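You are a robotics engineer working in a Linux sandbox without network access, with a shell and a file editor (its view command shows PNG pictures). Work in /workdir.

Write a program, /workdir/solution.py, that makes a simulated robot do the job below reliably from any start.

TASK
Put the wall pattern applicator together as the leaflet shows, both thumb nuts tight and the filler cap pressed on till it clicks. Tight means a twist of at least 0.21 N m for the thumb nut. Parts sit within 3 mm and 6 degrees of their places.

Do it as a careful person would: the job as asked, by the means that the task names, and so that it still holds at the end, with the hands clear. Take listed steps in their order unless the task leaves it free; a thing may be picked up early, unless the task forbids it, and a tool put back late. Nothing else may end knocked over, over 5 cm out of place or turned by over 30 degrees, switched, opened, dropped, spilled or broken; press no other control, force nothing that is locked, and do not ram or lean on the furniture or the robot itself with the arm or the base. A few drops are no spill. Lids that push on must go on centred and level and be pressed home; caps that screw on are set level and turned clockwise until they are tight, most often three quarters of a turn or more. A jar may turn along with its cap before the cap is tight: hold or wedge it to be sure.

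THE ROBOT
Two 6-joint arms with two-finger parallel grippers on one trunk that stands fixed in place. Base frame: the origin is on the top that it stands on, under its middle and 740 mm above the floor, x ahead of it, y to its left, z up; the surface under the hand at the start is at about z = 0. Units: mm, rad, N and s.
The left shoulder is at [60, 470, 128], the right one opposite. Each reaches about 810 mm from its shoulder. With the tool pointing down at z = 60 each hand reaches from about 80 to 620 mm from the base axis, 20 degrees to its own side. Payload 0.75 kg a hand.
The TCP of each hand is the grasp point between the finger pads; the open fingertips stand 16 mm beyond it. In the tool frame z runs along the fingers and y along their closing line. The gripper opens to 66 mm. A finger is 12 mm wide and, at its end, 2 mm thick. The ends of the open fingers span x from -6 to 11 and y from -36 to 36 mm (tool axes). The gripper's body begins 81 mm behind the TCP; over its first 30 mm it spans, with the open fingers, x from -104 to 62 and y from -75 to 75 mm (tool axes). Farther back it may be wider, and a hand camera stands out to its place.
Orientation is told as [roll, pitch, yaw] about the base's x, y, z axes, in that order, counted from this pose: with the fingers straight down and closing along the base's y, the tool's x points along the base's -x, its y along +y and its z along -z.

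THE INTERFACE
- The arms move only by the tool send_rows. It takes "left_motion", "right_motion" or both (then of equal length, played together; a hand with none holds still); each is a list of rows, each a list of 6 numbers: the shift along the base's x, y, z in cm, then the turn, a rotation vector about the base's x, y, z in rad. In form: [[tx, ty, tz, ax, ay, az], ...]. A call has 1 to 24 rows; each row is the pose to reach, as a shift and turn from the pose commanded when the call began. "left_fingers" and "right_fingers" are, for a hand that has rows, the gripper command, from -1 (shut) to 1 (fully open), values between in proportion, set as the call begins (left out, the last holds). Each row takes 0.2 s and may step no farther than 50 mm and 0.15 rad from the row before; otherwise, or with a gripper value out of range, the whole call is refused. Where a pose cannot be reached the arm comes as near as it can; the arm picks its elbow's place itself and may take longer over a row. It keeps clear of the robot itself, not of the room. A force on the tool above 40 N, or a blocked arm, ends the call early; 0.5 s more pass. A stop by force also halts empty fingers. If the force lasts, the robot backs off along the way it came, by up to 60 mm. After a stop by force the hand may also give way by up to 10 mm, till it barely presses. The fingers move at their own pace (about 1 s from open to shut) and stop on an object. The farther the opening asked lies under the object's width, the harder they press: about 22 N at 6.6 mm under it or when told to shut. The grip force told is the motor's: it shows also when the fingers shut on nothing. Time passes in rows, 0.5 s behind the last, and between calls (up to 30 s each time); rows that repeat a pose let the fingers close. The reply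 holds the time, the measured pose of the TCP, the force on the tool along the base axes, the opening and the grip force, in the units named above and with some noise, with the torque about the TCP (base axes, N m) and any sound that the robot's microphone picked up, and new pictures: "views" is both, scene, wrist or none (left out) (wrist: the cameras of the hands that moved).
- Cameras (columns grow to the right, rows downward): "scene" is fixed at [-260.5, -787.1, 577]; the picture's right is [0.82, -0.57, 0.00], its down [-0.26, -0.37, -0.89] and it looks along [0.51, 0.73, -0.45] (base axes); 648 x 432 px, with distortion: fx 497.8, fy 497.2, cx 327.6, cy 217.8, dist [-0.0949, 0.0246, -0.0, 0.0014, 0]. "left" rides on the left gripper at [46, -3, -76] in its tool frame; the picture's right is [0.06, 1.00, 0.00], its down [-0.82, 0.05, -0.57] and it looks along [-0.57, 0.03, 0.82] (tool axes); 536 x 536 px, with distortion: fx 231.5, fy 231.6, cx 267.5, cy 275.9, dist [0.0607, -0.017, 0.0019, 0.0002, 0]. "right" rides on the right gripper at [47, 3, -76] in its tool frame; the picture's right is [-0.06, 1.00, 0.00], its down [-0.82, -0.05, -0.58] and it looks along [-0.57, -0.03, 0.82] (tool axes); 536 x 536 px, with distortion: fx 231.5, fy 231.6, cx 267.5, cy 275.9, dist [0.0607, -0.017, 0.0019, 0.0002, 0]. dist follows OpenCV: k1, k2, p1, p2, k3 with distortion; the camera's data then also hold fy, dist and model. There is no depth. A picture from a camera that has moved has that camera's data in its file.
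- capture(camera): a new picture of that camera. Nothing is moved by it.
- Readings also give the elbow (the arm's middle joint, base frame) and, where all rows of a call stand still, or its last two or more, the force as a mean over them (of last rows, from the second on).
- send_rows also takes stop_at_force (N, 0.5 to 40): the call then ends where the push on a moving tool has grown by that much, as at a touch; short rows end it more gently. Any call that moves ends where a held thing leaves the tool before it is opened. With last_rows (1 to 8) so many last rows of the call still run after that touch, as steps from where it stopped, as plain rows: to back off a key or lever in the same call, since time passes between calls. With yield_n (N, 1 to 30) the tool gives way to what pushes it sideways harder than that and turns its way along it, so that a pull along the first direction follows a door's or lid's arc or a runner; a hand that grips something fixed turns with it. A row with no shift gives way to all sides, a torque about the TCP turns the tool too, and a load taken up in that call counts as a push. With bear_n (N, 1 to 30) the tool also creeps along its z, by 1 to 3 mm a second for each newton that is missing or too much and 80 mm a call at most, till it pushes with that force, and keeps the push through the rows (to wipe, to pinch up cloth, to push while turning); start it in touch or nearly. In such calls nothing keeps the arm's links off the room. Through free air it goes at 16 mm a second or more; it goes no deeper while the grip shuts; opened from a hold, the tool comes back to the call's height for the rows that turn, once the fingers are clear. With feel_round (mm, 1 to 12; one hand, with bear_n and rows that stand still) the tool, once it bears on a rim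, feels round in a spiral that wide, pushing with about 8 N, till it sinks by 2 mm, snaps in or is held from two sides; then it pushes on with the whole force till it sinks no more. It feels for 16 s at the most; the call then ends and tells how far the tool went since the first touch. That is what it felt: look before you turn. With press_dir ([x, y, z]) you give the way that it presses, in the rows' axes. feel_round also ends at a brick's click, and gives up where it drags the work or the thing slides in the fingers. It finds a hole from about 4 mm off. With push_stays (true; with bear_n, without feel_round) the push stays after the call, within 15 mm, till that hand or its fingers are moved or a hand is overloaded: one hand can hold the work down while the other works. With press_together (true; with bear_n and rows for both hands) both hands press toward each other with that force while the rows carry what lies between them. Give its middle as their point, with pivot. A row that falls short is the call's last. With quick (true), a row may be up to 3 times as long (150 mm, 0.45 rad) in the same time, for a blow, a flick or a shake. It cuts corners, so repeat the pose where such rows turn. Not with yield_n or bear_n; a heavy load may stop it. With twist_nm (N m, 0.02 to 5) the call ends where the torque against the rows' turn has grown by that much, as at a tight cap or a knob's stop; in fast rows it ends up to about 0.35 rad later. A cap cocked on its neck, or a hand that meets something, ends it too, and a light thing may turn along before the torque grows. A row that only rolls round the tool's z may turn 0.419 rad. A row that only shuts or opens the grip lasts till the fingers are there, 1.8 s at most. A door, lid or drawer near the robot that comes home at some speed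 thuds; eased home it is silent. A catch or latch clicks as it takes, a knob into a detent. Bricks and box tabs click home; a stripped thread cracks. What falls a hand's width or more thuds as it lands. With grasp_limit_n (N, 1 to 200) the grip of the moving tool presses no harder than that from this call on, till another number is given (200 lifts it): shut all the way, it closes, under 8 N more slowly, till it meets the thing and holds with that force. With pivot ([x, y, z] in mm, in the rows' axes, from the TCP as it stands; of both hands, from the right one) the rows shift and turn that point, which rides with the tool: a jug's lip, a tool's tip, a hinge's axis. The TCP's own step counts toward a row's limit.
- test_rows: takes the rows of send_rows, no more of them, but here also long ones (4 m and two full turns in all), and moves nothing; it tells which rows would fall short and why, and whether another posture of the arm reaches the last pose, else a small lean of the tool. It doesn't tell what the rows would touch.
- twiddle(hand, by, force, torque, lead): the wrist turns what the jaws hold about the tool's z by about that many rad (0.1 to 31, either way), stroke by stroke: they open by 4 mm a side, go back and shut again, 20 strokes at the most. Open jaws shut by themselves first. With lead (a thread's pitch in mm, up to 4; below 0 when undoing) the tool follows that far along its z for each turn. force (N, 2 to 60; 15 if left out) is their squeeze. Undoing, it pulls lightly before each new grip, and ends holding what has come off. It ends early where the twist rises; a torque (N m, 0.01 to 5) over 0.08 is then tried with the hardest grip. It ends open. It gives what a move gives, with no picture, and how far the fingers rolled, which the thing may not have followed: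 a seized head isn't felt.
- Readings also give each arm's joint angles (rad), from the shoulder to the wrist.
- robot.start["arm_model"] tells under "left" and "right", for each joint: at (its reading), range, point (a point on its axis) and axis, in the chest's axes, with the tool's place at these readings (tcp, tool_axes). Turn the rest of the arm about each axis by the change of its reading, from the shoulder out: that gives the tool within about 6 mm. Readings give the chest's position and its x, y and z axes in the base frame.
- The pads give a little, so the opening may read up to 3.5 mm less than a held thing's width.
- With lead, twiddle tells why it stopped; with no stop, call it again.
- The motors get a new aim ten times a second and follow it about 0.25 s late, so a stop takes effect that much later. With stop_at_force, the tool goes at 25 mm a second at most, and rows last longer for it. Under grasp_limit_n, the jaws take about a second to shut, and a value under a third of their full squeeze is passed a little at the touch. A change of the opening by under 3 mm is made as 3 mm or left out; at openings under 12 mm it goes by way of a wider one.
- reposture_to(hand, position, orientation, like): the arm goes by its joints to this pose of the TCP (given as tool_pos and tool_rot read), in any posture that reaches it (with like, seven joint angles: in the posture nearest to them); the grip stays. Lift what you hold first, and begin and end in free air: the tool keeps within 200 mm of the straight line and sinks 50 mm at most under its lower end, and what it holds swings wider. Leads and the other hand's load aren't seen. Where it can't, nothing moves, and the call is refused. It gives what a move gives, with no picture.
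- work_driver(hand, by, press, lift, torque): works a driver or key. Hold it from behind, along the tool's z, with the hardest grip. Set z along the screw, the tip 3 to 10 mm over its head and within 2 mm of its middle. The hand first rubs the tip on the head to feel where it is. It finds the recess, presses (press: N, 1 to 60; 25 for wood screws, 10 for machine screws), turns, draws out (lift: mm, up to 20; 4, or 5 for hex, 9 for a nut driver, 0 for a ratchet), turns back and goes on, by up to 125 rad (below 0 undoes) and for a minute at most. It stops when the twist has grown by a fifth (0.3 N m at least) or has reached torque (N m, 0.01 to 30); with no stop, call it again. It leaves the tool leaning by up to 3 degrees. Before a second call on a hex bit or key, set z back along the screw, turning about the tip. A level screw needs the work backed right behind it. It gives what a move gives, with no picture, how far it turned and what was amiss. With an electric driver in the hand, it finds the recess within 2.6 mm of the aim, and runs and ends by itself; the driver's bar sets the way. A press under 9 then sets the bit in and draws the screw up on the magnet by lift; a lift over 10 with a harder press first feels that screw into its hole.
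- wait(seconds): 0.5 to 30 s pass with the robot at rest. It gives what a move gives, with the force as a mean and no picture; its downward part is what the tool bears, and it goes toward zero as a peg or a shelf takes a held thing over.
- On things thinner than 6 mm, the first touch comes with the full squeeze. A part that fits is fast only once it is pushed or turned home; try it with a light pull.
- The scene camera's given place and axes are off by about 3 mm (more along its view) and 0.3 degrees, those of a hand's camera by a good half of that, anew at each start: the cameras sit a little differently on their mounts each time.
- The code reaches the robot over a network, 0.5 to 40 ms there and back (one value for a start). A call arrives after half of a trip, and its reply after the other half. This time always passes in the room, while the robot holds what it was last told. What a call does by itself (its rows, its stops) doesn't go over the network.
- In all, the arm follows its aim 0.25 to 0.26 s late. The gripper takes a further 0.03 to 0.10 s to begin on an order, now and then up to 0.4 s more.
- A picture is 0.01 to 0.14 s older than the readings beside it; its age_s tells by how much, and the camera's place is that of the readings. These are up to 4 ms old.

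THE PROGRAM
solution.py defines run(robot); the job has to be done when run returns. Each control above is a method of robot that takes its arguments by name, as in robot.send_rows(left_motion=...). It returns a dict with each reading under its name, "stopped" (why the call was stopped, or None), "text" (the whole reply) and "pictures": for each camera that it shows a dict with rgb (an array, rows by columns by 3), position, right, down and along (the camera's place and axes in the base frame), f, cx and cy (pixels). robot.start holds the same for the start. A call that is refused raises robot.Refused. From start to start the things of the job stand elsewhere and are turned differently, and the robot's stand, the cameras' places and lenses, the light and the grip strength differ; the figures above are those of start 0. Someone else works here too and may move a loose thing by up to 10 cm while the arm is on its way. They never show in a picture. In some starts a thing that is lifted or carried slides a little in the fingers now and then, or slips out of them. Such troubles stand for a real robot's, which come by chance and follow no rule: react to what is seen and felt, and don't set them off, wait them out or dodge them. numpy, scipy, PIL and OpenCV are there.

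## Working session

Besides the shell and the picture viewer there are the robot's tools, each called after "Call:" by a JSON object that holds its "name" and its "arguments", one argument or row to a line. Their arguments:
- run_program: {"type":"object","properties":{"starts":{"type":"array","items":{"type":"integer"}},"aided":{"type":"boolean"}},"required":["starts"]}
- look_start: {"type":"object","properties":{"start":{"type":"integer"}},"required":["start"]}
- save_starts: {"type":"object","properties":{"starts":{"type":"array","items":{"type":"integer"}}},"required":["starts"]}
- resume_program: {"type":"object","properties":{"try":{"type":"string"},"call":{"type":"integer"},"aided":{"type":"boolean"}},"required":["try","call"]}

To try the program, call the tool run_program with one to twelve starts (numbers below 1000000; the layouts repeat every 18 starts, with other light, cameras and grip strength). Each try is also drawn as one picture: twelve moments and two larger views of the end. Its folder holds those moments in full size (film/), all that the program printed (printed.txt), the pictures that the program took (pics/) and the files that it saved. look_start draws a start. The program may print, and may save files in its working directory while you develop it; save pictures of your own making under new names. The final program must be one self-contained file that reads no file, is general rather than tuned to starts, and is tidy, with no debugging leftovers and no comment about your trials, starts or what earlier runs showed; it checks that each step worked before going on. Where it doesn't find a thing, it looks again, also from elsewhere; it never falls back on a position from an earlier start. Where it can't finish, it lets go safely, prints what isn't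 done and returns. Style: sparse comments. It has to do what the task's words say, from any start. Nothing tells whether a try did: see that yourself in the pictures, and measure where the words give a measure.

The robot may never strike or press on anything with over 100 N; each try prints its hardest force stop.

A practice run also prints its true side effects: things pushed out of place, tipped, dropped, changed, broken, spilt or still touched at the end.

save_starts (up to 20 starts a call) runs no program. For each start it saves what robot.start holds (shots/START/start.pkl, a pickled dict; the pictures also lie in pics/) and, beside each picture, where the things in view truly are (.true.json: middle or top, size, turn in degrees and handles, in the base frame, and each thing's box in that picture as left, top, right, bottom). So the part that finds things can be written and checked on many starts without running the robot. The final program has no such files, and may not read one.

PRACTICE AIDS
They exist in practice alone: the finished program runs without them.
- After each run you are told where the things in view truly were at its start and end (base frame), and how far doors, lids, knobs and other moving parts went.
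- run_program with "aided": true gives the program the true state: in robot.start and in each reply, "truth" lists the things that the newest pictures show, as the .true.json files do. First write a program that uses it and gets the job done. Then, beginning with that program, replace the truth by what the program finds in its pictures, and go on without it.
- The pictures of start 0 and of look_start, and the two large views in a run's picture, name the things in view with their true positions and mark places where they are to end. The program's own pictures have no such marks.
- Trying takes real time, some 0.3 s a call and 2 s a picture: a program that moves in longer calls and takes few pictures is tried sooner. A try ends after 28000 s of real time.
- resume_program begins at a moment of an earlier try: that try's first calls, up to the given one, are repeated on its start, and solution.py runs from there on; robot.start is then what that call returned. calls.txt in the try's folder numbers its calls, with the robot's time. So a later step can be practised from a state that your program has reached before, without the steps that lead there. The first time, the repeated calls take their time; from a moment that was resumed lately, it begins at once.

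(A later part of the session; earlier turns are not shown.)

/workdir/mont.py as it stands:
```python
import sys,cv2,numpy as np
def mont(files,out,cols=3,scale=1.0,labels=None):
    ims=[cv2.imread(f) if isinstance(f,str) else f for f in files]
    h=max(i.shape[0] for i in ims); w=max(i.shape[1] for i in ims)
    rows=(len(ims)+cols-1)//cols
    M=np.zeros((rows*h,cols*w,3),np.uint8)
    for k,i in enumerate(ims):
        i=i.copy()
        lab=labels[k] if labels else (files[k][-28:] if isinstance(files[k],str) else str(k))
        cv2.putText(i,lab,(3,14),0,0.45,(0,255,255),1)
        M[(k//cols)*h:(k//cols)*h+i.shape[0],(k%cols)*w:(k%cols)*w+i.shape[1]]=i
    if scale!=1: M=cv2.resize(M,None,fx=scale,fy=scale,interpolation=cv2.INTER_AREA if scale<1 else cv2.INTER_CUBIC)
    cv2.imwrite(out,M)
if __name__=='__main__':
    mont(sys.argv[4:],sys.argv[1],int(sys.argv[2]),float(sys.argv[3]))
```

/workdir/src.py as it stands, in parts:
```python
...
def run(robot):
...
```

Call:
{"name": "run_program", "arguments": {
  "starts": [2000,2001,2002,2003,2004,2005,2006,2007,2008,2009],
  "aided": false
}}

```text
start 2000: the program ran to its end; ended at 1434 s after 744 calls; force stops 0; side effects: none; picture: runs/040_start2000/film.png
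truly, at the start (base frame, mm): bearing block middle [410.0, -193.0, 13.0], turned -118.0 degrees; bearing block middle [159.0, 9.0, 13.0], turned 16.0 degrees; bearing block middle [127.0, -95.0, 13.0], turned 21.0 degrees; bearing block middle [147.0, -199.0, 13.0], turned -17.0 degrees; bearing block middle [207.0, -182.0, 13.0], turned -113.0 degrees; bearing block middle [294.0, -358.0, 13.0], turned 128.0 degrees; pattern roller middle [350.0, 275.0, 40.0], turned -90.0 degrees; sponge roller middle [440.0, 275.0, 40.0], turned -90.0 degrees; scoop roller middle [260.0, 275.0, 40.0], turned -90.0 degrees; keeper bar middle [177.0, -285.0, 5.0], turned 95.0 degrees; keeper bar middle [384.0, -491.0, 5.0], turned 80.0 degrees; paint wiper middle [461.0, -310.0, 28.0], turned -90.0 degrees; thumb nut middle [374.0, -306.0, 8.0], turned 30.0 degrees; thumb nut middle [400.0, -249.0, 8.0], turned 137.0 degrees; filler cap middle [520.0, -392.0, 8.0], turned 30.0 degrees; applicator leaflet middle [628.0, 218.0, 133.0], turned -91.0 degrees
truly, at the end (base frame, mm): bearing block middle [367.0, 87.0, 57.0], turned 90.0 degrees; bearing block middle [315.0, 87.0, 57.0], turned 90.0 degrees; bearing block middle [263.0, 87.0, 57.0], turned 90.0 degrees; bearing block middle [262.0, -127.0, 57.0], turned 90.0 degrees; pattern roller middle [263.0, -20.0, 61.0], turned -90.0 degrees; sponge roller middle [314.0, -21.0, 61.0], turned -90.0 degrees; scoop roller middle [367.0, -20.0, 61.0], turned -90.0 degrees; keeper bar middle [316.0, 86.0, 75.0], turned -90.0 degrees; keeper bar middle [314.0, -127.0, 75.0], turned 91.0 degrees; paint wiper middle [400.0, -21.0, 63.0], turned -90.0 degrees; thumb nut middle [288.0, -127.0, 88.0], turned -48.0 degrees; thumb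 nut middle [289.0, 87.0, 88.0], turned 171.0 degrees; concealed hinge middle [283.0, -593.0, 26.0], turned -90.0 degrees; concealed hinge middle [283.0, -687.0, 26.0], turned -90.0 degrees; hinge damper middle [400.0, -640.0, 11.0], turned -90.0 degrees; hinge damper middle [400.0, -700.0, 11.0], turned -90.0 degrees
Trying the bearing block again: it is not where it was
Trying the wiper again: it slipped out of the fingers
Trying the thumb nut again: it slipped out of the fingers

start 2001: the program ran to its end; ended at 1618 s after 855 calls; force stops 0; side effects: none; picture: runs/040_start2001/film.png
truly, at the start (base frame, mm): bearing block middle [357.0, -98.0, 13.0], turned 49.0 degrees; bearing block middle [136.0, -375.0, 13.0], turned -124.0 degrees; bearing block middle [361.0, -305.0, 13.0], turned 160.0 degrees; bearing block middle [151.0, -208.0, 13.0], turned -150.0 degrees; bearing block middle [329.0, -153.0, 13.0], turned 160.0 degrees; pattern roller middle [301.0, 375.0, 40.0], turned -90.0 degrees; sponge roller middle [391.0, 375.0, 40.0], turned -90.0 degrees; scoop roller middle [211.0, 375.0, 40.0], turned -90.0 degrees; keeper bar middle [253.0, -294.0, 13.0], turned -86.0 degrees; keeper bar middle [261.0, -142.0, 5.0], turned -154.0 degrees; paint wiper middle [519.0, -100.0, 5.0], turned -86.0 degrees; thumb nut middle [341.0, -210.0, 8.0], turned 22.0 degrees; filler cap middle [100.0, -321.0, 8.0], turned -66.0 degrees; applicator frame middle [337.0, 80.0, 48.0], turned -90.0 degrees; concealed hinge middle [232.0, -493.0, 26.0], turned -90.0 degrees; applicator leaflet middle [574.0, 320.0, 133.0], turned -90.0 degrees
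truly, at the end (base frame, mm): pattern roller middle [213.0, 81.0, 61.0], turned -90.0 degrees; sponge roller middle [265.0, 82.0, 61.0], turned -90.0 degrees; scoop roller middle [317.0, 80.0, 61.0], turned -90.0 degrees; keeper bar middle [266.0, -27.0, 75.0], turned -90.0 degrees; keeper bar middle [265.0, 187.0, 75.0], turned -90.0 degrees; paint wiper middle [350.0, 72.0, 56.0], turned -91.0 degrees; thumb nut middle [239.0, -26.0, 88.0], turned 30.0 degrees; thumb nut middle [239.0, 188.0, 88.0], turned -110.0 degrees; filler cap middle [385.0, 31.0, 64.0], turned 162.0 degrees; concealed hinge middle [232.0, -587.0, 26.0], turned -90.0 degrees; concealed hinge middle [232.0, -493.0, 26.0], turned -90.0 degrees; hinge damper middle [350.0, -540.0, 11.0], turned -90.0 degrees; hinge damper middle [350.0, -600.0, 11.0], turned -90.0 degrees; arm cover middle [415.0, -540.0, 7.0], turned -90.0 degrees; arm cover middle [415.0, -600.0, 7.0], turned -90.0 degrees; spice cupboard door middle [350.0, -860.0, 18.0], turned -90.0 degrees
Trying the bearing block again: it is not where it was
Trying the wiper again: it does not sit right in the fingers
Trying the wiper again: it is not where it was

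start 2002: the program ran to its end; ended at 1266 s after 676 calls; force stops 0; side effects: none; picture: runs/040_start2002/film.png
truly, at the start (base frame, mm): bearing block middle [289.0, -99.0, 13.0], turned 119.0 degrees; bearing block middle [361.0, -121.0, 13.0], turned -175.0 degrees; bearing block middle [162.0, 13.0, 13.0], turned -80.0 degrees; bearing block middle [216.0, -251.0, 13.0], turned 21.0 degrees; bearing block middle [117.0, 16.0, 13.0], turned 84.0 degrees; bearing block middle [88.0, -214.0, 13.0], turned -49.0 degrees; pattern roller middle [351.0, 375.0, 40.0], turned -90.0 degrees; sponge roller middle [441.0, 375.0, 40.0], turned -90.0 degrees; scoop roller middle [261.0, 375.0, 40.0], turned -90.0 degrees; keeper bar middle [364.0, -269.0, 13.0], turned -70.0 degrees; keeper bar middle [268.0, -387.0, 5.0], turned -75.0 degrees; paint wiper middle [461.0, -210.0, 28.0], turned -90.0 degrees; thumb nut middle [189.0, -125.0, 8.0], turned 104.0 degrees; thumb nut middle [524.0, -278.0, 8.0], turned 178.0 degrees; filler cap middle [624.0, -49.0, 8.0], turned -54.0 degrees; applicator frame middle [387.0, 80.0, 48.0], turned -90.0 degrees
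truly, at the end (base frame, mm): bearing block middle [262.0, 187.0, 57.0], turned -90.0 degrees; bearing block middle [366.0, -28.0, 57.0], turned 91.0 degrees; bearing block middle [366.0, 187.0, 57.0], turned -90.0 degrees; bearing block middle [314.0, -28.0, 57.0], turned -90.0 degrees; bearing block middle [314.0, 186.0, 57.0], turned 90.0 degrees; pattern roller middle [262.0, 80.0, 61.0], turned -90.0 degrees; sponge roller middle [314.0, 80.0, 61.0], turned -90.0 degrees; scoop roller middle [366.0, 79.0, 61.0], turned -90.0 degrees; keeper bar middle [314.0, 186.0, 75.0], turned 90.0 degrees; keeper bar middle [315.0, -28.0, 75.0], turned -89.0 degrees; paint wiper middle [400.0, 78.0, 63.0], turned -90.0 degrees; thumb nut middle [289.0, 186.0, 88.0], turned 107.0 degrees; filler cap middle [435.0, 29.0, 64.0], turned 26.0 degrees; concealed hinge middle [282.0, -587.0, 26.0], turned -90.0 degrees; concealed hinge middle [282.0, -493.0, 26.0], turned -90.0 degrees; hinge damper middle [400.0, -540.0, 11.0], turned -90.0 degrees

start 2003: the program ran to its end; ended at 1373 s after 716 calls; force stops 0; side effects: none; picture: runs/040_start2003/film.png
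truly, at the start (base frame, mm): bearing block middle [291.0, -213.0, 13.0], turned 69.0 degrees; bearing block middle [504.0, -349.0, 13.0], turned 93.0 degrees; bearing block middle [409.0, -108.0, 13.0], turned -55.0 degrees; bearing block middle [99.0, 36.0, 13.0], turned -20.0 degrees; bearing block middle [520.0, -79.0, 13.0], turned 94.0 degrees; bearing block middle [416.0, -231.0, 13.0], turned -9.0 degrees; pattern roller middle [351.0, 375.0, 40.0], turned -90.0 degrees; sponge roller middle [441.0, 375.0, 40.0], turned -90.0 degrees; scoop roller middle [261.0, 375.0, 40.0], turned -90.0 degrees; keeper bar middle [102.0, -193.0, 5.0], turned 160.0 degrees; keeper bar middle [347.0, -337.0, 9.0], turned 9.0 degrees; paint wiper middle [461.0, -210.0, 28.0], turned -90.0 degrees; thumb nut middle [349.0, -95.0, 8.0], turned -47.0 degrees; thumb nut middle [193.0, -308.0, 8.0], turned -124.0 degrees; filler cap middle [270.0, -107.0, 8.0], turned 139.0 degrees; applicator frame middle [387.0, 80.0, 48.0], turned -90.0 degrees
truly, at the end (base frame, mm): bearing block middle [367.0, -26.0, 57.0], turned 90.0 degrees; bearing block middle [263.0, -27.0, 57.0], turned -90.0 degrees; bearing block middle [263.0, 188.0, 57.0], turned -90.0 degrees; bearing block middle [315.0, -27.0, 57.0], turned -90.0 degrees; pattern roller middle [263.0, 81.0, 61.0], turned -90.0 degrees; sponge roller middle [315.0, 80.0, 61.0], turned -90.0 degrees; scoop roller middle [366.0, 80.0, 61.0], turned -90.0 degrees; keeper bar middle [315.0, 187.0, 75.0], turned -90.0 degrees; keeper bar middle [315.0, -27.0, 75.0], turned -90.0 degrees; paint wiper middle [400.0, 79.0, 63.0], turned -90.0 degrees; thumb nut middle [289.0, 188.0, 88.0], turned 7.0 degrees; thumb nut middle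 [289.0, -26.0, 88.0], turned 154.0 degrees; filler cap middle [435.0, 30.0, 64.0], turned 178.0 degrees; concealed hinge middle [282.0, -587.0, 26.0], turned -90.0 degrees; concealed hinge middle [282.0, -493.0, 26.0], turned -90.0 degrees; hinge damper middle [400.0, -540.0, 11.0], turned -90.0 degrees
Trying the bearing block again: it slipped out of the fingers

start 2004: the program ran to its end; ended at 2035 s after 1089 calls; force stops 0; side effects: none; picture: runs/040_start2004/film.png
truly, at the start (base frame, mm): bearing block middle [184.0, -252.0, 13.0], turned 96.0 degrees; bearing block middle [231.0, -230.0, 13.0], turned 175.0 degrees; bearing block middle [143.0, -279.0, 13.0], turned 14.0 degrees; bearing block middle [323.0, -238.0, 13.0], turned -48.0 degrees; bearing block middle [223.0, -271.0, 13.0], turned 42.0 degrees; bearing block middle [475.0, -140.0, 13.0], turned 113.0 degrees; pattern roller middle [301.0, 325.0, 40.0], turned -90.0 degrees; sponge roller middle [391.0, 325.0, 40.0], turned -90.0 degrees; scoop roller middle [211.0, 325.0, 40.0], turned -90.0 degrees; keeper bar middle [95.0, 124.0, 5.0], turned 133.0 degrees; keeper bar middle [72.0, -205.0, 5.0], turned 72.0 degrees; paint wiper middle [578.0, -166.0, 5.0], turned 103.0 degrees; thumb nut middle [332.0, -172.0, 8.0], turned -57.0 degrees; thumb nut middle [365.0, -440.0, 8.0], turned 163.0 degrees; filler cap middle [111.0, -9.0, 8.0], turned 16.0 degrees; applicator frame middle [337.0, 30.0, 48.0], turned -90.0 degrees
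truly, at the end (base frame, mm): bearing block middle [213.0, 137.0, 57.0], turned -90.0 degrees; bearing block middle [213.0, -78.0, 57.0], turned -90.0 degrees; bearing block middle [317.0, -78.0, 57.0], turned -90.0 degrees; bearing block middle [264.0, -78.0, 57.0], turned -90.0 degrees; bearing block middle [317.0, 136.0, 57.0], turned -90.0 degrees; pattern roller middle [213.0, 31.0, 61.0], turned -90.0 degrees; sponge roller middle [264.0, 30.0, 61.0], turned -90.0 degrees; scoop roller middle [317.0, 29.0, 61.0], turned -90.0 degrees; keeper bar middle [95.0, 124.0, 5.0], turned 133.0 degrees; keeper bar middle [72.0, -205.0, 5.0], turned 72.0 degrees; paint wiper middle [351.0, 35.0, 71.0], turned 90.0 degrees; thumb nut middle [365.0, -440.0, 8.0], turned 163.0 degrees; filler cap middle [111.0, -9.0, 8.0], turned 16.0 degrees; concealed hinge middle [232.0, -543.0, 26.0], turned -90.0 degrees; concealed hinge middle [232.0, -637.0, 26.0], turned -90.0 degrees; hinge damper middle [350.0, -590.0, 11.0], turned -90.0 degrees
Trying the wiper again: it is not at its place
Trying the wiper again: it is not where it was
Trying the wiper again: it is not where it was
Trying the wiper again: it is not where it was
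Trying the wiper again: it is not where it was
Trying the wiper again: it is not where it was
Trying the wiper again: it is not where it was
Trying the wiper again: it is not where it was
Trying the wiper again: it is not where it was
Trying the wiper again: it is not where it was
Trying the wiper again: it is not where it was
Stopped: it is not where it was. Not done: wiper, keeper bar, keeper bar, thumb nut, thumb nut, filler cap

start 2005: the program ran to its end; ended at 1222 s after 655 calls; force stops 0; side effects: none; picture: runs/040_start2005/film.png
truly, at the start (base frame, mm): bearing block middle [253.0, -86.0, 13.0], turned 177.0 degrees; bearing block middle [115.0, 42.0, 13.0], turned -134.0 degrees; bearing block middle [132.0, 176.0, 13.0], turned 97.0 degrees; bearing block middle [459.0, -34.0, 13.0], turned -96.0 degrees; bearing block middle [115.0, -5.0, 13.0], turned -57.0 degrees; bearing block middle [57.0, 150.0, 13.0], turned -20.0 degrees; pattern roller middle [301.0, 425.0, 40.0], turned -90.0 degrees; sponge roller middle [391.0, 425.0, 40.0], turned -90.0 degrees; scoop roller middle [211.0, 425.0, 40.0], turned -90.0 degrees; keeper bar middle [80.0, -85.0, 5.0], turned -103.0 degrees; keeper bar middle [105.0, -215.0, 5.0], turned 173.0 degrees; paint wiper middle [360.0, -207.0, 5.0], turned -88.0 degrees; thumb nut middle [608.0, -14.0, 8.0], turned 52.0 degrees; thumb nut middle [262.0, -234.0, 8.0], turned 12.0 degrees; filler cap middle [235.0, -145.0, 8.0], turned -99.0 degrees; applicator frame middle [337.0, 130.0, 48.0], turned -90.0 degrees
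truly, at the end (base frame, mm): bearing block middle [316.0, 23.0, 57.0], turned 90.0 degrees; bearing block middle [316.0, 236.0, 57.0], turned 90.0 degrees; bearing block middle [264.0, 22.0, 57.0], turned 90.0 degrees; bearing block middle [264.0, 237.0, 57.0], turned 90.0 degrees; pattern roller middle [213.0, 130.0, 61.0], turned -90.0 degrees; sponge roller middle [264.0, 130.0, 61.0], turned -90.0 degrees; scoop roller middle [316.0, 129.0, 61.0], turned -90.0 degrees; keeper bar middle [264.0, 236.0, 75.0], turned -89.0 degrees; keeper bar middle [265.0, 23.0, 75.0], turned 91.0 degrees; paint wiper middle [352.0, 130.0, 63.0], turned -90.0 degrees; thumb nut middle [239.0, 237.0, 88.0], turned 162.0 degrees; filler cap middle [385.0, 80.0, 64.0], turned -30.0 degrees; concealed hinge middle [232.0, -537.0, 26.0], turned -90.0 degrees; concealed hinge middle [232.0, -443.0, 26.0], turned -90.0 degrees; hinge damper middle [350.0, -550.0, 11.0], turned -90.0 degrees; hinge damper middle [350.0, -490.0, 11.0], turned -90.0 degrees

start 2006: the program ran to its end; ended at 1621 s after 826 calls; force stops 0; side effects: none; picture: runs/040_start2006/film.png
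truly, at the start (base frame, mm): bearing block middle [397.0, -332.0, 13.0], turned 156.0 degrees; bearing block middle [357.0, -106.0, 13.0], turned -115.0 degrees; bearing block middle [290.0, -168.0, 13.0], turned 59.0 degrees; bearing block middle [65.0, -243.0, 13.0], turned 143.0 degrees; bearing block middle [294.0, -350.0, 13.0], turned 91.0 degrees; bearing block middle [337.0, -384.0, 13.0], turned -109.0 degrees; pattern roller middle [350.0, 375.0, 40.0], turned -90.0 degrees; sponge roller middle [440.0, 375.0, 40.0], turned -90.0 degrees; scoop roller middle [260.0, 375.0, 40.0], turned -90.0 degrees; keeper bar middle [121.0, -90.0, 5.0], turned -79.0 degrees; keeper bar middle [325.0, -254.0, 11.0], turned 72.0 degrees; paint wiper middle [561.0, -281.0, 5.0], turned -111.0 degrees; thumb nut middle [384.0, -173.0, 8.0], turned 37.0 degrees; thumb nut middle [142.0, -160.0, 8.0], turned -98.0 degrees; filler cap middle [202.0, -212.0, 8.0], turned -52.0 degrees; applicator frame middle [387.0, 80.0, 48.0], turned -90.0 degrees
truly, at the end (base frame, mm): pattern roller middle [262.0, 80.0, 61.0], turned -90.0 degrees; sponge roller middle [315.0, 79.0, 61.0], turned -90.0 degrees; scoop roller middle [366.0, 79.0, 61.0], turned 90.0 degrees; keeper bar middle [314.0, 186.0, 75.0], turned -90.0 degrees; keeper bar middle [315.0, -27.0, 75.0], turned 90.0 degrees; paint wiper middle [400.0, 80.0, 63.0], turned -90.0 degrees; thumb nut middle [288.0, 187.0, 88.0], turned 23.0 degrees; thumb nut middle [288.0, -27.0, 88.0], turned -179.0 degrees; filler cap middle [434.0, 30.0, 64.0], turned 168.0 degrees; concealed hinge middle [283.0, -587.0, 26.0], turned -90.0 degrees; concealed hinge middle [283.0, -493.0, 26.0], turned -90.0 degrees; hinge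 damper middle [400.0, -540.0, 11.0], turned -90.0 degrees; hinge damper middle [400.0, -600.0, 11.0], turned -90.0 degrees; arm cover middle [465.0, -540.0, 7.0], turned -90.0 degrees; arm cover middle [465.0, -600.0, 7.0], turned -90.0 degrees; spice cupboard door middle [400.0, -860.0, 18.0], turned -90.0 degrees
Trying the bearing block again: it slipped out of the fingers
Trying the wiper again: the grip missed
Trying the thumb nut again: it slipped out of the fingers
Trying the thumb nut again: it slipped out of the fingers

start 2007: the program ran to its end; ended at 1213 s after 647 calls; force stops 0; side effects: none; picture: runs/040_start2007/film.png
truly, at the start (base frame, mm): bearing block middle [83.0, -38.0, 13.0], turned -145.0 degrees; bearing block middle [329.0, -415.0, 13.0], turned 113.0 degrees; bearing block middle [4.0, -313.0, 13.0], turned -132.0 degrees; bearing block middle [202.0, -244.0, 13.0], turned 3.0 degrees; bearing block middle [130.0, -44.0, 13.0], turned 37.0 degrees; bearing block middle [104.0, -86.0, 13.0], turned -11.0 degrees; pattern roller middle [301.0, 225.0, 40.0], turned -90.0 degrees; sponge roller middle [390.0, 225.0, 40.0], turned -90.0 degrees; scoop roller middle [210.0, 225.0, 40.0], turned -90.0 degrees; keeper bar middle [60.0, -261.0, 5.0], turned 77.0 degrees; keeper bar middle [350.0, -511.0, 5.0], turned -6.0 degrees; paint wiper middle [478.0, -314.0, 5.0], turned 98.0 degrees; thumb nut middle [331.0, -259.0, 8.0], turned -84.0 degrees; thumb nut middle [252.0, -409.0, 8.0], turned -74.0 degrees; filler cap middle [279.0, -288.0, 8.0], turned 69.0 degrees; applicator frame middle [337.0, -70.0, 48.0], turned -90.0 degrees
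truly, at the end (base frame, mm): bearing block middle [265.0, 37.0, 57.0], turned -90.0 degrees; bearing block middle [317.0, 37.0, 57.0], turned 90.0 degrees; pattern roller middle [212.0, -71.0, 61.0], turned -90.0 degrees; sponge roller middle [264.0, -71.0, 61.0], turned -90.0 degrees; scoop roller middle [317.0, -71.0, 61.0], turned -90.0 degrees; keeper bar middle [265.0, 36.0, 75.0], turned 90.0 degrees; keeper bar middle [265.0, -177.0, 75.0], turned 90.0 degrees; paint wiper middle [352.0, -71.0, 63.0], turned -90.0 degrees; thumb nut middle [239.0, 37.0, 88.0], turned -40.0 degrees; thumb nut middle [238.0, -177.0, 88.0], turned -75.0 degrees; filler cap middle [385.0, -120.0, 64.0], turned 28.0 degrees; concealed hinge middle [233.0, -643.0, 26.0], turned -90.0 degrees; hinge damper middle [350.0, -690.0, 11.0], turned -90.0 degrees; concealed hinge middle [233.0, -737.0, 26.0], turned -90.0 degrees; hinge damper middle [350.0, -750.0, 11.0], turned -90.0 degrees; arm cover middle [415.0, -690.0, 7.0], turned -90.0 degrees

start 2008: the program ran to its end; ended at 2439 s after 1260 calls; force stops 0; side effects: none; picture: runs/040_start2008/film.png
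truly, at the start (base frame, mm): bearing block middle [104.0, -278.0, 13.0], turned 50.0 degrees; bearing block middle [163.0, 30.0, 13.0], turned -74.0 degrees; bearing block middle [351.0, -174.0, 13.0], turned 80.0 degrees; bearing block middle [329.0, -122.0, 13.0], turned -37.0 degrees; bearing block middle [245.0, -267.0, 13.0], turned -179.0 degrees; bearing block middle [272.0, -188.0, 13.0], turned -38.0 degrees; pattern roller middle [351.0, 375.0, 40.0], turned -90.0 degrees; sponge roller middle [441.0, 375.0, 40.0], turned -90.0 degrees; scoop roller middle [261.0, 375.0, 40.0], turned -90.0 degrees; keeper bar middle [389.0, -384.0, 5.0], turned 164.0 degrees; keeper bar middle [159.0, -128.0, 5.0], turned -40.0 degrees; paint wiper middle [461.0, -210.0, 28.0], turned -90.0 degrees; thumb nut middle [275.0, -100.0, 8.0], turned -136.0 degrees; thumb nut middle [628.0, -205.0, 8.0], turned 89.0 degrees; filler cap middle [170.0, -259.0, 8.0], turned 0.0 degrees; applicator frame middle [387.0, 80.0, 48.0], turned -90.0 degrees
truly, at the end (base frame, mm): bearing block middle [263.0, -26.0, 57.0], turned -90.0 degrees; bearing block middle [315.0, -26.0, 57.0], turned 90.0 degrees; pattern roller middle [263.0, 81.0, 61.0], turned -90.0 degrees; sponge roller middle [315.0, 82.0, 61.0], turned -90.0 degrees; scoop roller middle [367.0, 81.0, 61.0], turned -90.0 degrees; keeper bar middle [316.0, -27.0, 75.0], turned 90.0 degrees; keeper bar middle [314.0, 187.0, 75.0], turned 90.0 degrees; paint wiper middle [402.0, 80.0, 63.0], turned -90.0 degrees; thumb nut middle [289.0, 188.0, 88.0], turned -134.0 degrees; thumb nut middle [300.0, -7.0, 78.0], turned 123.0 degrees; filler cap middle [170.0, -259.0, 8.0], turned 0.0 degrees; concealed hinge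 middle [282.0, -587.0, 26.0], turned -90.0 degrees; concealed hinge middle [282.0, -493.0, 26.0], turned -90.0 degrees; hinge damper middle [400.0, -540.0, 11.0], turned -90.0 degrees; hinge damper middle [400.0, -600.0, 11.0], turned -90.0 degrees; arm cover middle [465.0, -540.0, 7.0], turned -90.0 degrees
Trying the bearing block again: it is not where it was
Trying the thumb nut again: it slipped out of the fingers
Trying the thumb nut again: it is nowhere to be seen
Trying the thumb nut again: it is nowhere to be seen
Trying the thumb nut again: it is nowhere to be seen
Trying the thumb nut again: there is no way to hold it
Trying the thumb nut again: it is not where it was
Trying the thumb nut again: it is not where it was
Trying the thumb nut again: it is nowhere to be seen
Trying the thumb nut again: it is nowhere to be seen
Trying the thumb nut again: it is nowhere to be seen
Trying the thumb nut again: it is nowhere to be seen
Stopped: it is not where it was. Not done: thumb nut, filler cap

start 2009: the program ran to its end; ended at 1501 s after 776 calls; force stops 0; side effects: none; picture: runs/040_start2009/film.png
truly, at the start (base frame, mm): bearing block middle [66.0, -117.0, 13.0], turned 105.0 degrees; bearing block middle [567.0, -101.0, 13.0], turned -112.0 degrees; bearing block middle [101.0, -294.0, 13.0], turned -92.0 degrees; bearing block middle [477.0, -84.0, 13.0], turned -16.0 degrees; bearing block middle [71.0, -238.0, 13.0], turned -75.0 degrees; bearing block middle [293.0, -146.0, 13.0], turned 11.0 degrees; pattern roller middle [300.0, 425.0, 40.0], turned -90.0 degrees; sponge roller middle [390.0, 425.0, 40.0], turned -90.0 degrees; scoop roller middle [210.0, 425.0, 40.0], turned -90.0 degrees; keeper bar middle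 [290.0, -230.0, 11.0], turned -53.0 degrees; keeper bar middle [266.0, -342.0, 5.0], turned -100.0 degrees; paint wiper middle [411.0, -160.0, 28.0], turned -90.0 degrees; thumb nut middle [332.0, -31.0, 8.0], turned -133.0 degrees; filler cap middle [263.0, -87.0, 8.0], turned -73.0 degrees; applicator frame middle [337.0, 130.0, 48.0], turned -90.0 degrees; applicator leaflet middle [574.0, 370.0, 133.0], turned -90.0 degrees
truly, at the end (base frame, mm): bearing block middle [213.0, 237.0, 57.0], turned -90.0 degrees; bearing block middle [317.0, 23.0, 57.0], turned 90.0 degrees; bearing block middle [317.0, 237.0, 57.0], turned 90.0 degrees; bearing block middle [266.0, 22.0, 57.0], turned -90.0 degrees; bearing block middle [265.0, 236.0, 57.0], turned 90.0 degrees; pattern roller middle [213.0, 130.0, 61.0], turned -90.0 degrees; sponge roller middle [266.0, 130.0, 61.0], turned -90.0 degrees; scoop roller middle [317.0, 129.0, 61.0], turned -90.0 degrees; keeper bar middle [265.0, 237.0, 75.0], turned 90.0 degrees; keeper bar middle [266.0, 23.0, 75.0], turned -89.0 degrees; paint wiper middle [351.0, 129.0, 63.0], turned -90.0 degrees; thumb nut middle [239.0, 23.0, 88.0], turned 138.0 degrees; thumb nut middle [239.0, 237.0, 88.0], turned 87.0 degrees; filler cap middle [385.0, 80.0, 64.0], turned -20.0 degrees; concealed hinge middle [233.0, -537.0, 26.0], turned -90.0 degrees; concealed hinge middle [233.0, -443.0, 26.0], turned -90.0 degrees
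Trying the sponge roller again: it slipped out of the fingers
```

```bash
cd /workdir
for n in 2001 2004 2008; do echo $n; ls runs/040_start$n/pics | grep png | sed 's/.png//; s/_right/r/; s/_left/l/' | sort -n | tail -n +50 | tr '\n' ' '; echo; done; cat p/3_parts.py
```

```text
2001
189r 205l 207l 220l 232l 236r 238r 249r 264l 266l 280l 293l 296r 299r 310r 322r 325r 327r 340r 350r 353r 355r 366r 377r 379r 391r 402r 407l 409l 421l 434l 436l 439l 450l 467l 469l 471l 483l 500l 505r 507r 526r 529l 531l 548l 552l 564l 566l 571l 574l 578l 581l 583l 597l 599r 601r 615r 636r 637r 639r 644l 646l 663l 677l 680r 682r 694r 707r 709r 711r 722r 736l 738l 751l 803l 806r 808r 819r 868r 870r 872r 884r 897r 911r 
2004
224r 226r 239r 253l 255l 273l 284l 287r 289r 300r 310r 314r 316r 327r 339r 342r 344r 358r 370r 374l 376l 388l 400l 402l 404l 416l 429l 432l 434l 445l 461l 465r 467r 487r 490l 492l 506l 520l 522l 524l 528l 530l 534l 538l 540l 542l 544l 546l 548l 550l 552l 554l 557r 559r 561r 564r 566r 568r 570r 572r 574r 577l 579l 584l 588l 592l 596l 598l 600l 602l 604l 606l 608l 610l 612l 615r 617r 620r 622r 624r 626r 628r 630r 632r 635l 637l 642l 645l 650l 654l 656l 658l 660l 662l 664l 666l 668l 670l 673r 675r 677r 679r 681r 683r 685r 688r 690r 693l 695l 700l 702l 705l 710l 712l 714l 716l 718l 720l 722l 724l 726l 729r 731r 733r 735r 737r 739r 741r 743r 745r 748l 751l 756l 758l 761l 765l 767l 769l 771l 773l 775l 777l 779l 781l 784r 786r 788r 790r 793r 795r 797r 799r 801r 804l 806l 811l 814l 818l 823l 825l 827l 829l 831l 833l 835l 837l 839l 842r 844r 846r 848r 850r 852r 854r 856r 858r 861l 863l 868l 872l 876l 880l 882l 884l 886l 888l 890l 892l 894l 896l 899r 901r 903r 905r 907r 909r 911r 913r 915r 919l 921l 926l 928l 931l 935l 937l 939l 941l 943l 945l 947l 949l 951l 954r 956r 958r 960r 962r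 964r 966r 968r 970r 974l 976l 981l 983l 986l 990l 992l 994l 996l 998l 1000l 1002l 1004l 1006l 1009r 1011r 1013r 1015r 1017r 1019r 1021r 1023r 1025r 1030l 1032l 1037l 1040l 1044l 1048l 1050l 1052l 1054l 1056l 1058l 1060l 1062l 1064l 1067r 1069r 1071r 1073r 1075r 1077r 1079r 1081r 1083r 1088l 1090l 1096l 1099l 1103l 1107l 1109l 1111l 1113l 1115l 1117l 1119l 1121l 1123l 1126r 1128r 1130r 1132r 1134r 1136r 1138r 1140r 1142r 1147r 1149r 
2008
219l 221l 234l 249l 252r 254r 266r 278r 280r 282r 295r 308r 311r 313r 317r 320r 323r 326r 328r 340r 352r 354r 366r 379r 384l 386l 400l 415l 417l 419l 431l 445l 447l 449l 460l 474l 479r 481r 492r 511r 513r 518l 520l 531l 547l 551r 553r 564r 579r 581r 583r 595r 609l 611l 622l 673l 678r 680r 694r 703r 705r 720r 740r 742r 745r 750l 752l 754l 756l 758l 760l 762l 764l 766l 769r 771r 773r 775r 777r 779r 781r 783r 785r 789r 793r 797r 801l 803l 805l 807l 809l 811l 813l 815l 817l 820r 822r 824r 826r 828r 830r 832r 834r 836r 841r 844r 848r 852l 854l 856l 858l 860l 862l 864l 866l 868l 871r 874r 876r 878r 880r 882r 884r 886r 888r 892r 894r 897r 901l 903l 905l 907l 909l 911l 913l 915l 918l 921r 923r 925r 927r 929r 931r 933r 935r 937r 941r 943r 947r 949r 952r 957l 959l 961l 963l 965l 967l 969l 971l 973l 976r 978r 980r 982r 984r 986r 988r 990r 992r 996r 998r 1002r 1005r 1010r 1014l 1016l 1018l 1020l 1022l 1024l 1026l 1028l 1030l 1033r 1035r 1037r 1039r 1041r 1043r 1045r 1047r 1049r 1053l 1055l 1063r 1066r 1070r 1074l 1076l 1078l 1080l 1082l 1084l 1086l 1088l 1090l 1093r 1095r 1097r 1099r 1101r 1103r 1105r 1107r 1109r 1114r 1116r 1119r 1123l 1125l 1127l 1129l 1131l 1133l 1135l 1137l 1139l 1142r 1144r 1146r 1148r 1150r 1152r 1154r 1156r 1158r 1162r 1164r 1167r 1172l 1174l 1176l 1178l 1180l 1182l 1184l 1186l 1188l 1191r 1193r 1195r 1197r 1199r 1201r 1203r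 1205r 1207r 1211r 1214r 1218r 1222l 1224l 1226l 1228l 1231l 1233l 1235l 1237l 1239l 1242r 1244r 1246r 1248r 1250r 1252r 1254r 1256r 1258r 1262r 1265r 1269r 1273l 1275l 1277l 1279l 1281l 1283l 1285l 1287l 1289l 1292r 1294r 1297r 1299r 1301r 1303r 1305r 1307r 1309r 1313r 1315r 1317r 1319r 1321r 1323r 


# ---------------------------------------------------------------- the kit

TOP = 56  # the frame's top above the table
RAIL = 107  # pockets and studs lie this far to each side
STUD, PIN, SLOT, NECK = -26, 26, 86, (120, -50)


def frame_shape():
    shape = Shape(4)
    for s in -1, 1:
        shape.box((-88, s * 96, 0), (140, s * 118, TOP))
        shape.line((-88, s * 118, TOP), (140, s * 118, TOP))
        shape.line((-88, s * 96, TOP), (83, s * 96, TOP))
        shape.line((-88, s * 96, TOP), (-88, s * 118, TOP))
        for x in -88, 140:
            shape.line((x, s * 118, 28), (x, s * 118, TOP))
        for x in -52, 0, 52:
            shape.rectangle(x - 10.4, x + 10.4, s * RAIL - 7.4, s * RAIL + 7.4, TOP, 2)
        for x in SLOT - 2, SLOT + 2:
            shape.line((x, s * 96, TOP), (x, s * RAIL, TOP), 2)
        shape.line((SLOT - 2, s * RAIL, TOP), (SLOT + 2, s * RAIL, TOP), 2)
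        shape.barrel((STUD, s * RAIL, TOP), 3, 34)
        shape.barrel((PIN, s * RAIL, TOP), 3, 28)
    shape.box((96, -96, 0), (140, 96, TOP))
    shape.line((96, -96, TOP), (96, 96, TOP))
    shape.line((140, -118, TOP), (140, 118, TOP))
    shape.box((-88, -96, 0), (-83, 96, 42))
    for x in -88, -83:
        shape.line((x, -96, 42), (x, 96, 42))
    shape.barrel((*NECK, TOP), 10, 8, 3)
    for radius in 10, 6.5:
        shape.circle((*NECK, TOP + 8), radius, 24)
    shape.barrel((140, 0, 40), 15, 94, axis=0)
    return shape


def block_shape():
    shape = Shape(1.6)
    half = [(10, 0), (10, 26), (7.3, 26), (4.3, 22), (4.3, 12.5)]
    profile = half + [(-x, z) for x, z in half[::-1]]
    for y in -7, 7:
        shape.outline([(x, y, z) for x, z in profile])
    for x, z in profile:
        if z != 22:
            shape.line((x, -7, z), (x, 7, z))
    shape.box((-10, -7, 0), (10, 7, 12.5))
    for s in -1, 1:
        shape.box((s * 10, -7, 0), (s * 4.3, 7, 22))
        shape.box((s * 10, -7, 0), (s * 7.3, 7, 26))
    return shape


def roller_shape(radius, end):
    shape = Shape(4)
    shape.barrel((0, 4 - end, 0), radius, 2 * end - 8, 20, axis=1)
    shape.barrel((0, -end, 0), 24.8, 2 * end, axis=1)
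    for s in -1, 1:
        shape.circle((0, s * end, 0), 24.8, 40, axis=1)
        shape.barrel((0, s * 83 - 8, 0), 9.9, 16, 8, axis=1)
        shape.circle((0, s * 75, 0), 9.9, 16, axis=1)
        shape.circle((0, s * 95, 0), 6.2, 12, axis=1)
        shape.barrel((0, s * 105.5 - 10.5, 0), 3.8, 21, 4, axis=1)
    return shape


def wiper_shape():
    shape = Shape(5)
    shape.box((-1.5, -106, 0), (1.5, 106, 33), drawn=True)
    shape.box((-6, -69, 33), (6, 69, 45), drawn=True)
    return shape


def stand_shape(full):
    shape = Shape(4)
    shape.box((-118, -14, 0), (118, 14, 20), drawn=True)
    if full:
        shape.box((-106, -1.5, 5.5), (106, 1.5, 38.5), drawn=True)
        shape.box((-69, -6, 38.5), (69, 6, 50.5), drawn=True)
    return shape


def bar_shape():
    shape = Shape(3)
    shape.box((-68, -10, 0), (68, 10, 10), drawn=True)
    for x, z in itertools.product((STUD, PIN), (0, 10)):
        shape.circle((x, 0, z), 3.5, 16)
    return shape


def nut_shape():
    shape = Shape(2)
    shape.barrel((0, 0, 6), 14.1, 10, 4)
    shape.barrel((0, 0, 0), 7, 6, 2)
    for z, radius, n in (6, 14.1, 30), (16, 14.1, 30), (16, 3, 14), (0, 3, 14), (0, 7, 20), (6, 7, 20):
        shape.circle((0, 0, z), radius, n)
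    return shape


def cap_shape():
    shape = Shape(2)
    shape.barrel((0, 0, 0), 14.1, 14, 4)
    shape.barrel((0, 0, 0), 12.2, 16)
    shape.fillets.append((14.05, 16, 1.8))
    for radius in 10.3, 14.05:
        shape.circle((0, 0, 0), radius, 40)
    return shape


FRAME = frame_shape()
```

```bash
cd /workdir; cat > pm.py <<'E'
"""python3 pm.py run start cols scale n..  -> v/a.png montage of the program's pictures"""
import sys,glob,subprocess
run,start,cols,scale,*ns=sys.argv[1:]
fs=[glob.glob(f'runs/{run}_start{start}/pics/{int(n):03d}_*.png')[0] for n in ns]
subprocess.run(['python3','mont.py','v/a.png',cols,scale,*fs])
E
python3 pm.py 040 2001 4 0.8 505 507 526 529 531 548 552 564 566 571 574 578 581 583 597 599; cp v/a.png v/b.png;  python3 pm.py 040 2001 3 0.9 601 615 636 637 639 663; awk '$1>=478 && $1<=615{printf "%s:%s:%s ", $1,$2,substr($4,1,4)}' runs/040_start2001/calls.txt
```

```text
478:882.3:capt 479:887.8:send 480:890.1:send 481:890.1:capt 482:891.7:send 483:891.7:capt 484:893.0:send 485:894.3:send 486:895.6:send 487:898.1:send 488:900.6:send 489:903.1:send 490:904.4:send 491:905.7:send 492:906.8:send 493:907.7:send 494:909.8:send 495:911.3:send 496:916.7:send 497:917.4:send 498:921.4:send 499:921.4:capt 500:923.6:send 501:925.3:send 502:930.3:send 503:930.3:capt 504:931.7:send 505:933.0:send 506:934.3:send 507:935.6:send 508:936.9:send 509:938.2:send 510:939.5:send 511:940.2:send 512:941.1:send 513:942.7:send 514:944.2:send 515:944.2:capt 516:945.8:send 517:945.8:capt 518:947.1:send 519:947.8:send 520:951.0:send 521:951.0:capt 522:956.3:send 523:958.4:send 524:958.4:capt 525:963.9:send 526:969.2:send 527:970.3:send 528:970.3:capt 529:982.6:send 530:984.3:send 531:984.3:capt 532:985.9:send 533:985.9:capt 534:989.0:send 535:990.3:send 536:991.6:send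 537:994.1:send 538:996.6:send 539:999.1:send 540:1001.0:send 541:1001.8:send 542:1003.4:send 543:1004.9:send 544:1010.3:send 545:1011.0:send 546:1011.0:capt 547:1016.1:send 548:1016.1:capt 549:1017.6:send 550:1017.6:capt 551:1019.0:send 552:1020.3:send 553:1021.6:send 554:1024.1:send 555:1026.6:send 556:1029.3:send 557:1030.4:send 558:1031.5:send 559:1032.6:send 560:1034.7:send 561:1036.2:send 562:1041.6:send 563:1047.0:send 564:1047.0:capt 565:1048.5:send 566:1051.0:send 567:1053.5:send 568:1056.0:send 569:1058.5:send 570:1061.0:send 571:1063.5:send 572:1065.0:send 573:1066.3:send 574:1072.4:send 575:1073.7:send 576:1075.0:send 577:1076.3:send 578:1077.6:send 579:1078.9:send 580:1082.1:send 581:1082.8:send 582:1083.7:send 583:1085.2:send 584:1085.2:capt 585:1085.6:capt 586:1087.5:send 587:1087.5:capt 588:1093.7:send 589:1095.2:send 590:1100.6:send 591:1102.5:send 592:1102.5:capt 593:1104.0:send 594:1104.0:capt 595:1105.9:send 596:1107.2:send 597:1108.5:send 598:1111.0:send 599:1113.5:send 600:1116.0:send 601:1118.6:send 602:1121.1:send 603:1123.6:send 604:1124.9:send 605:1126.2:send 606:1127.5:send 607:1128.6:send 608:1130.1:send 609:1134.9:send 610:1134.9:capt 611:1136.3:send 612:1138.8:send 613:1141.3:send 614:1142.8:send 615:1144.1:send 
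```

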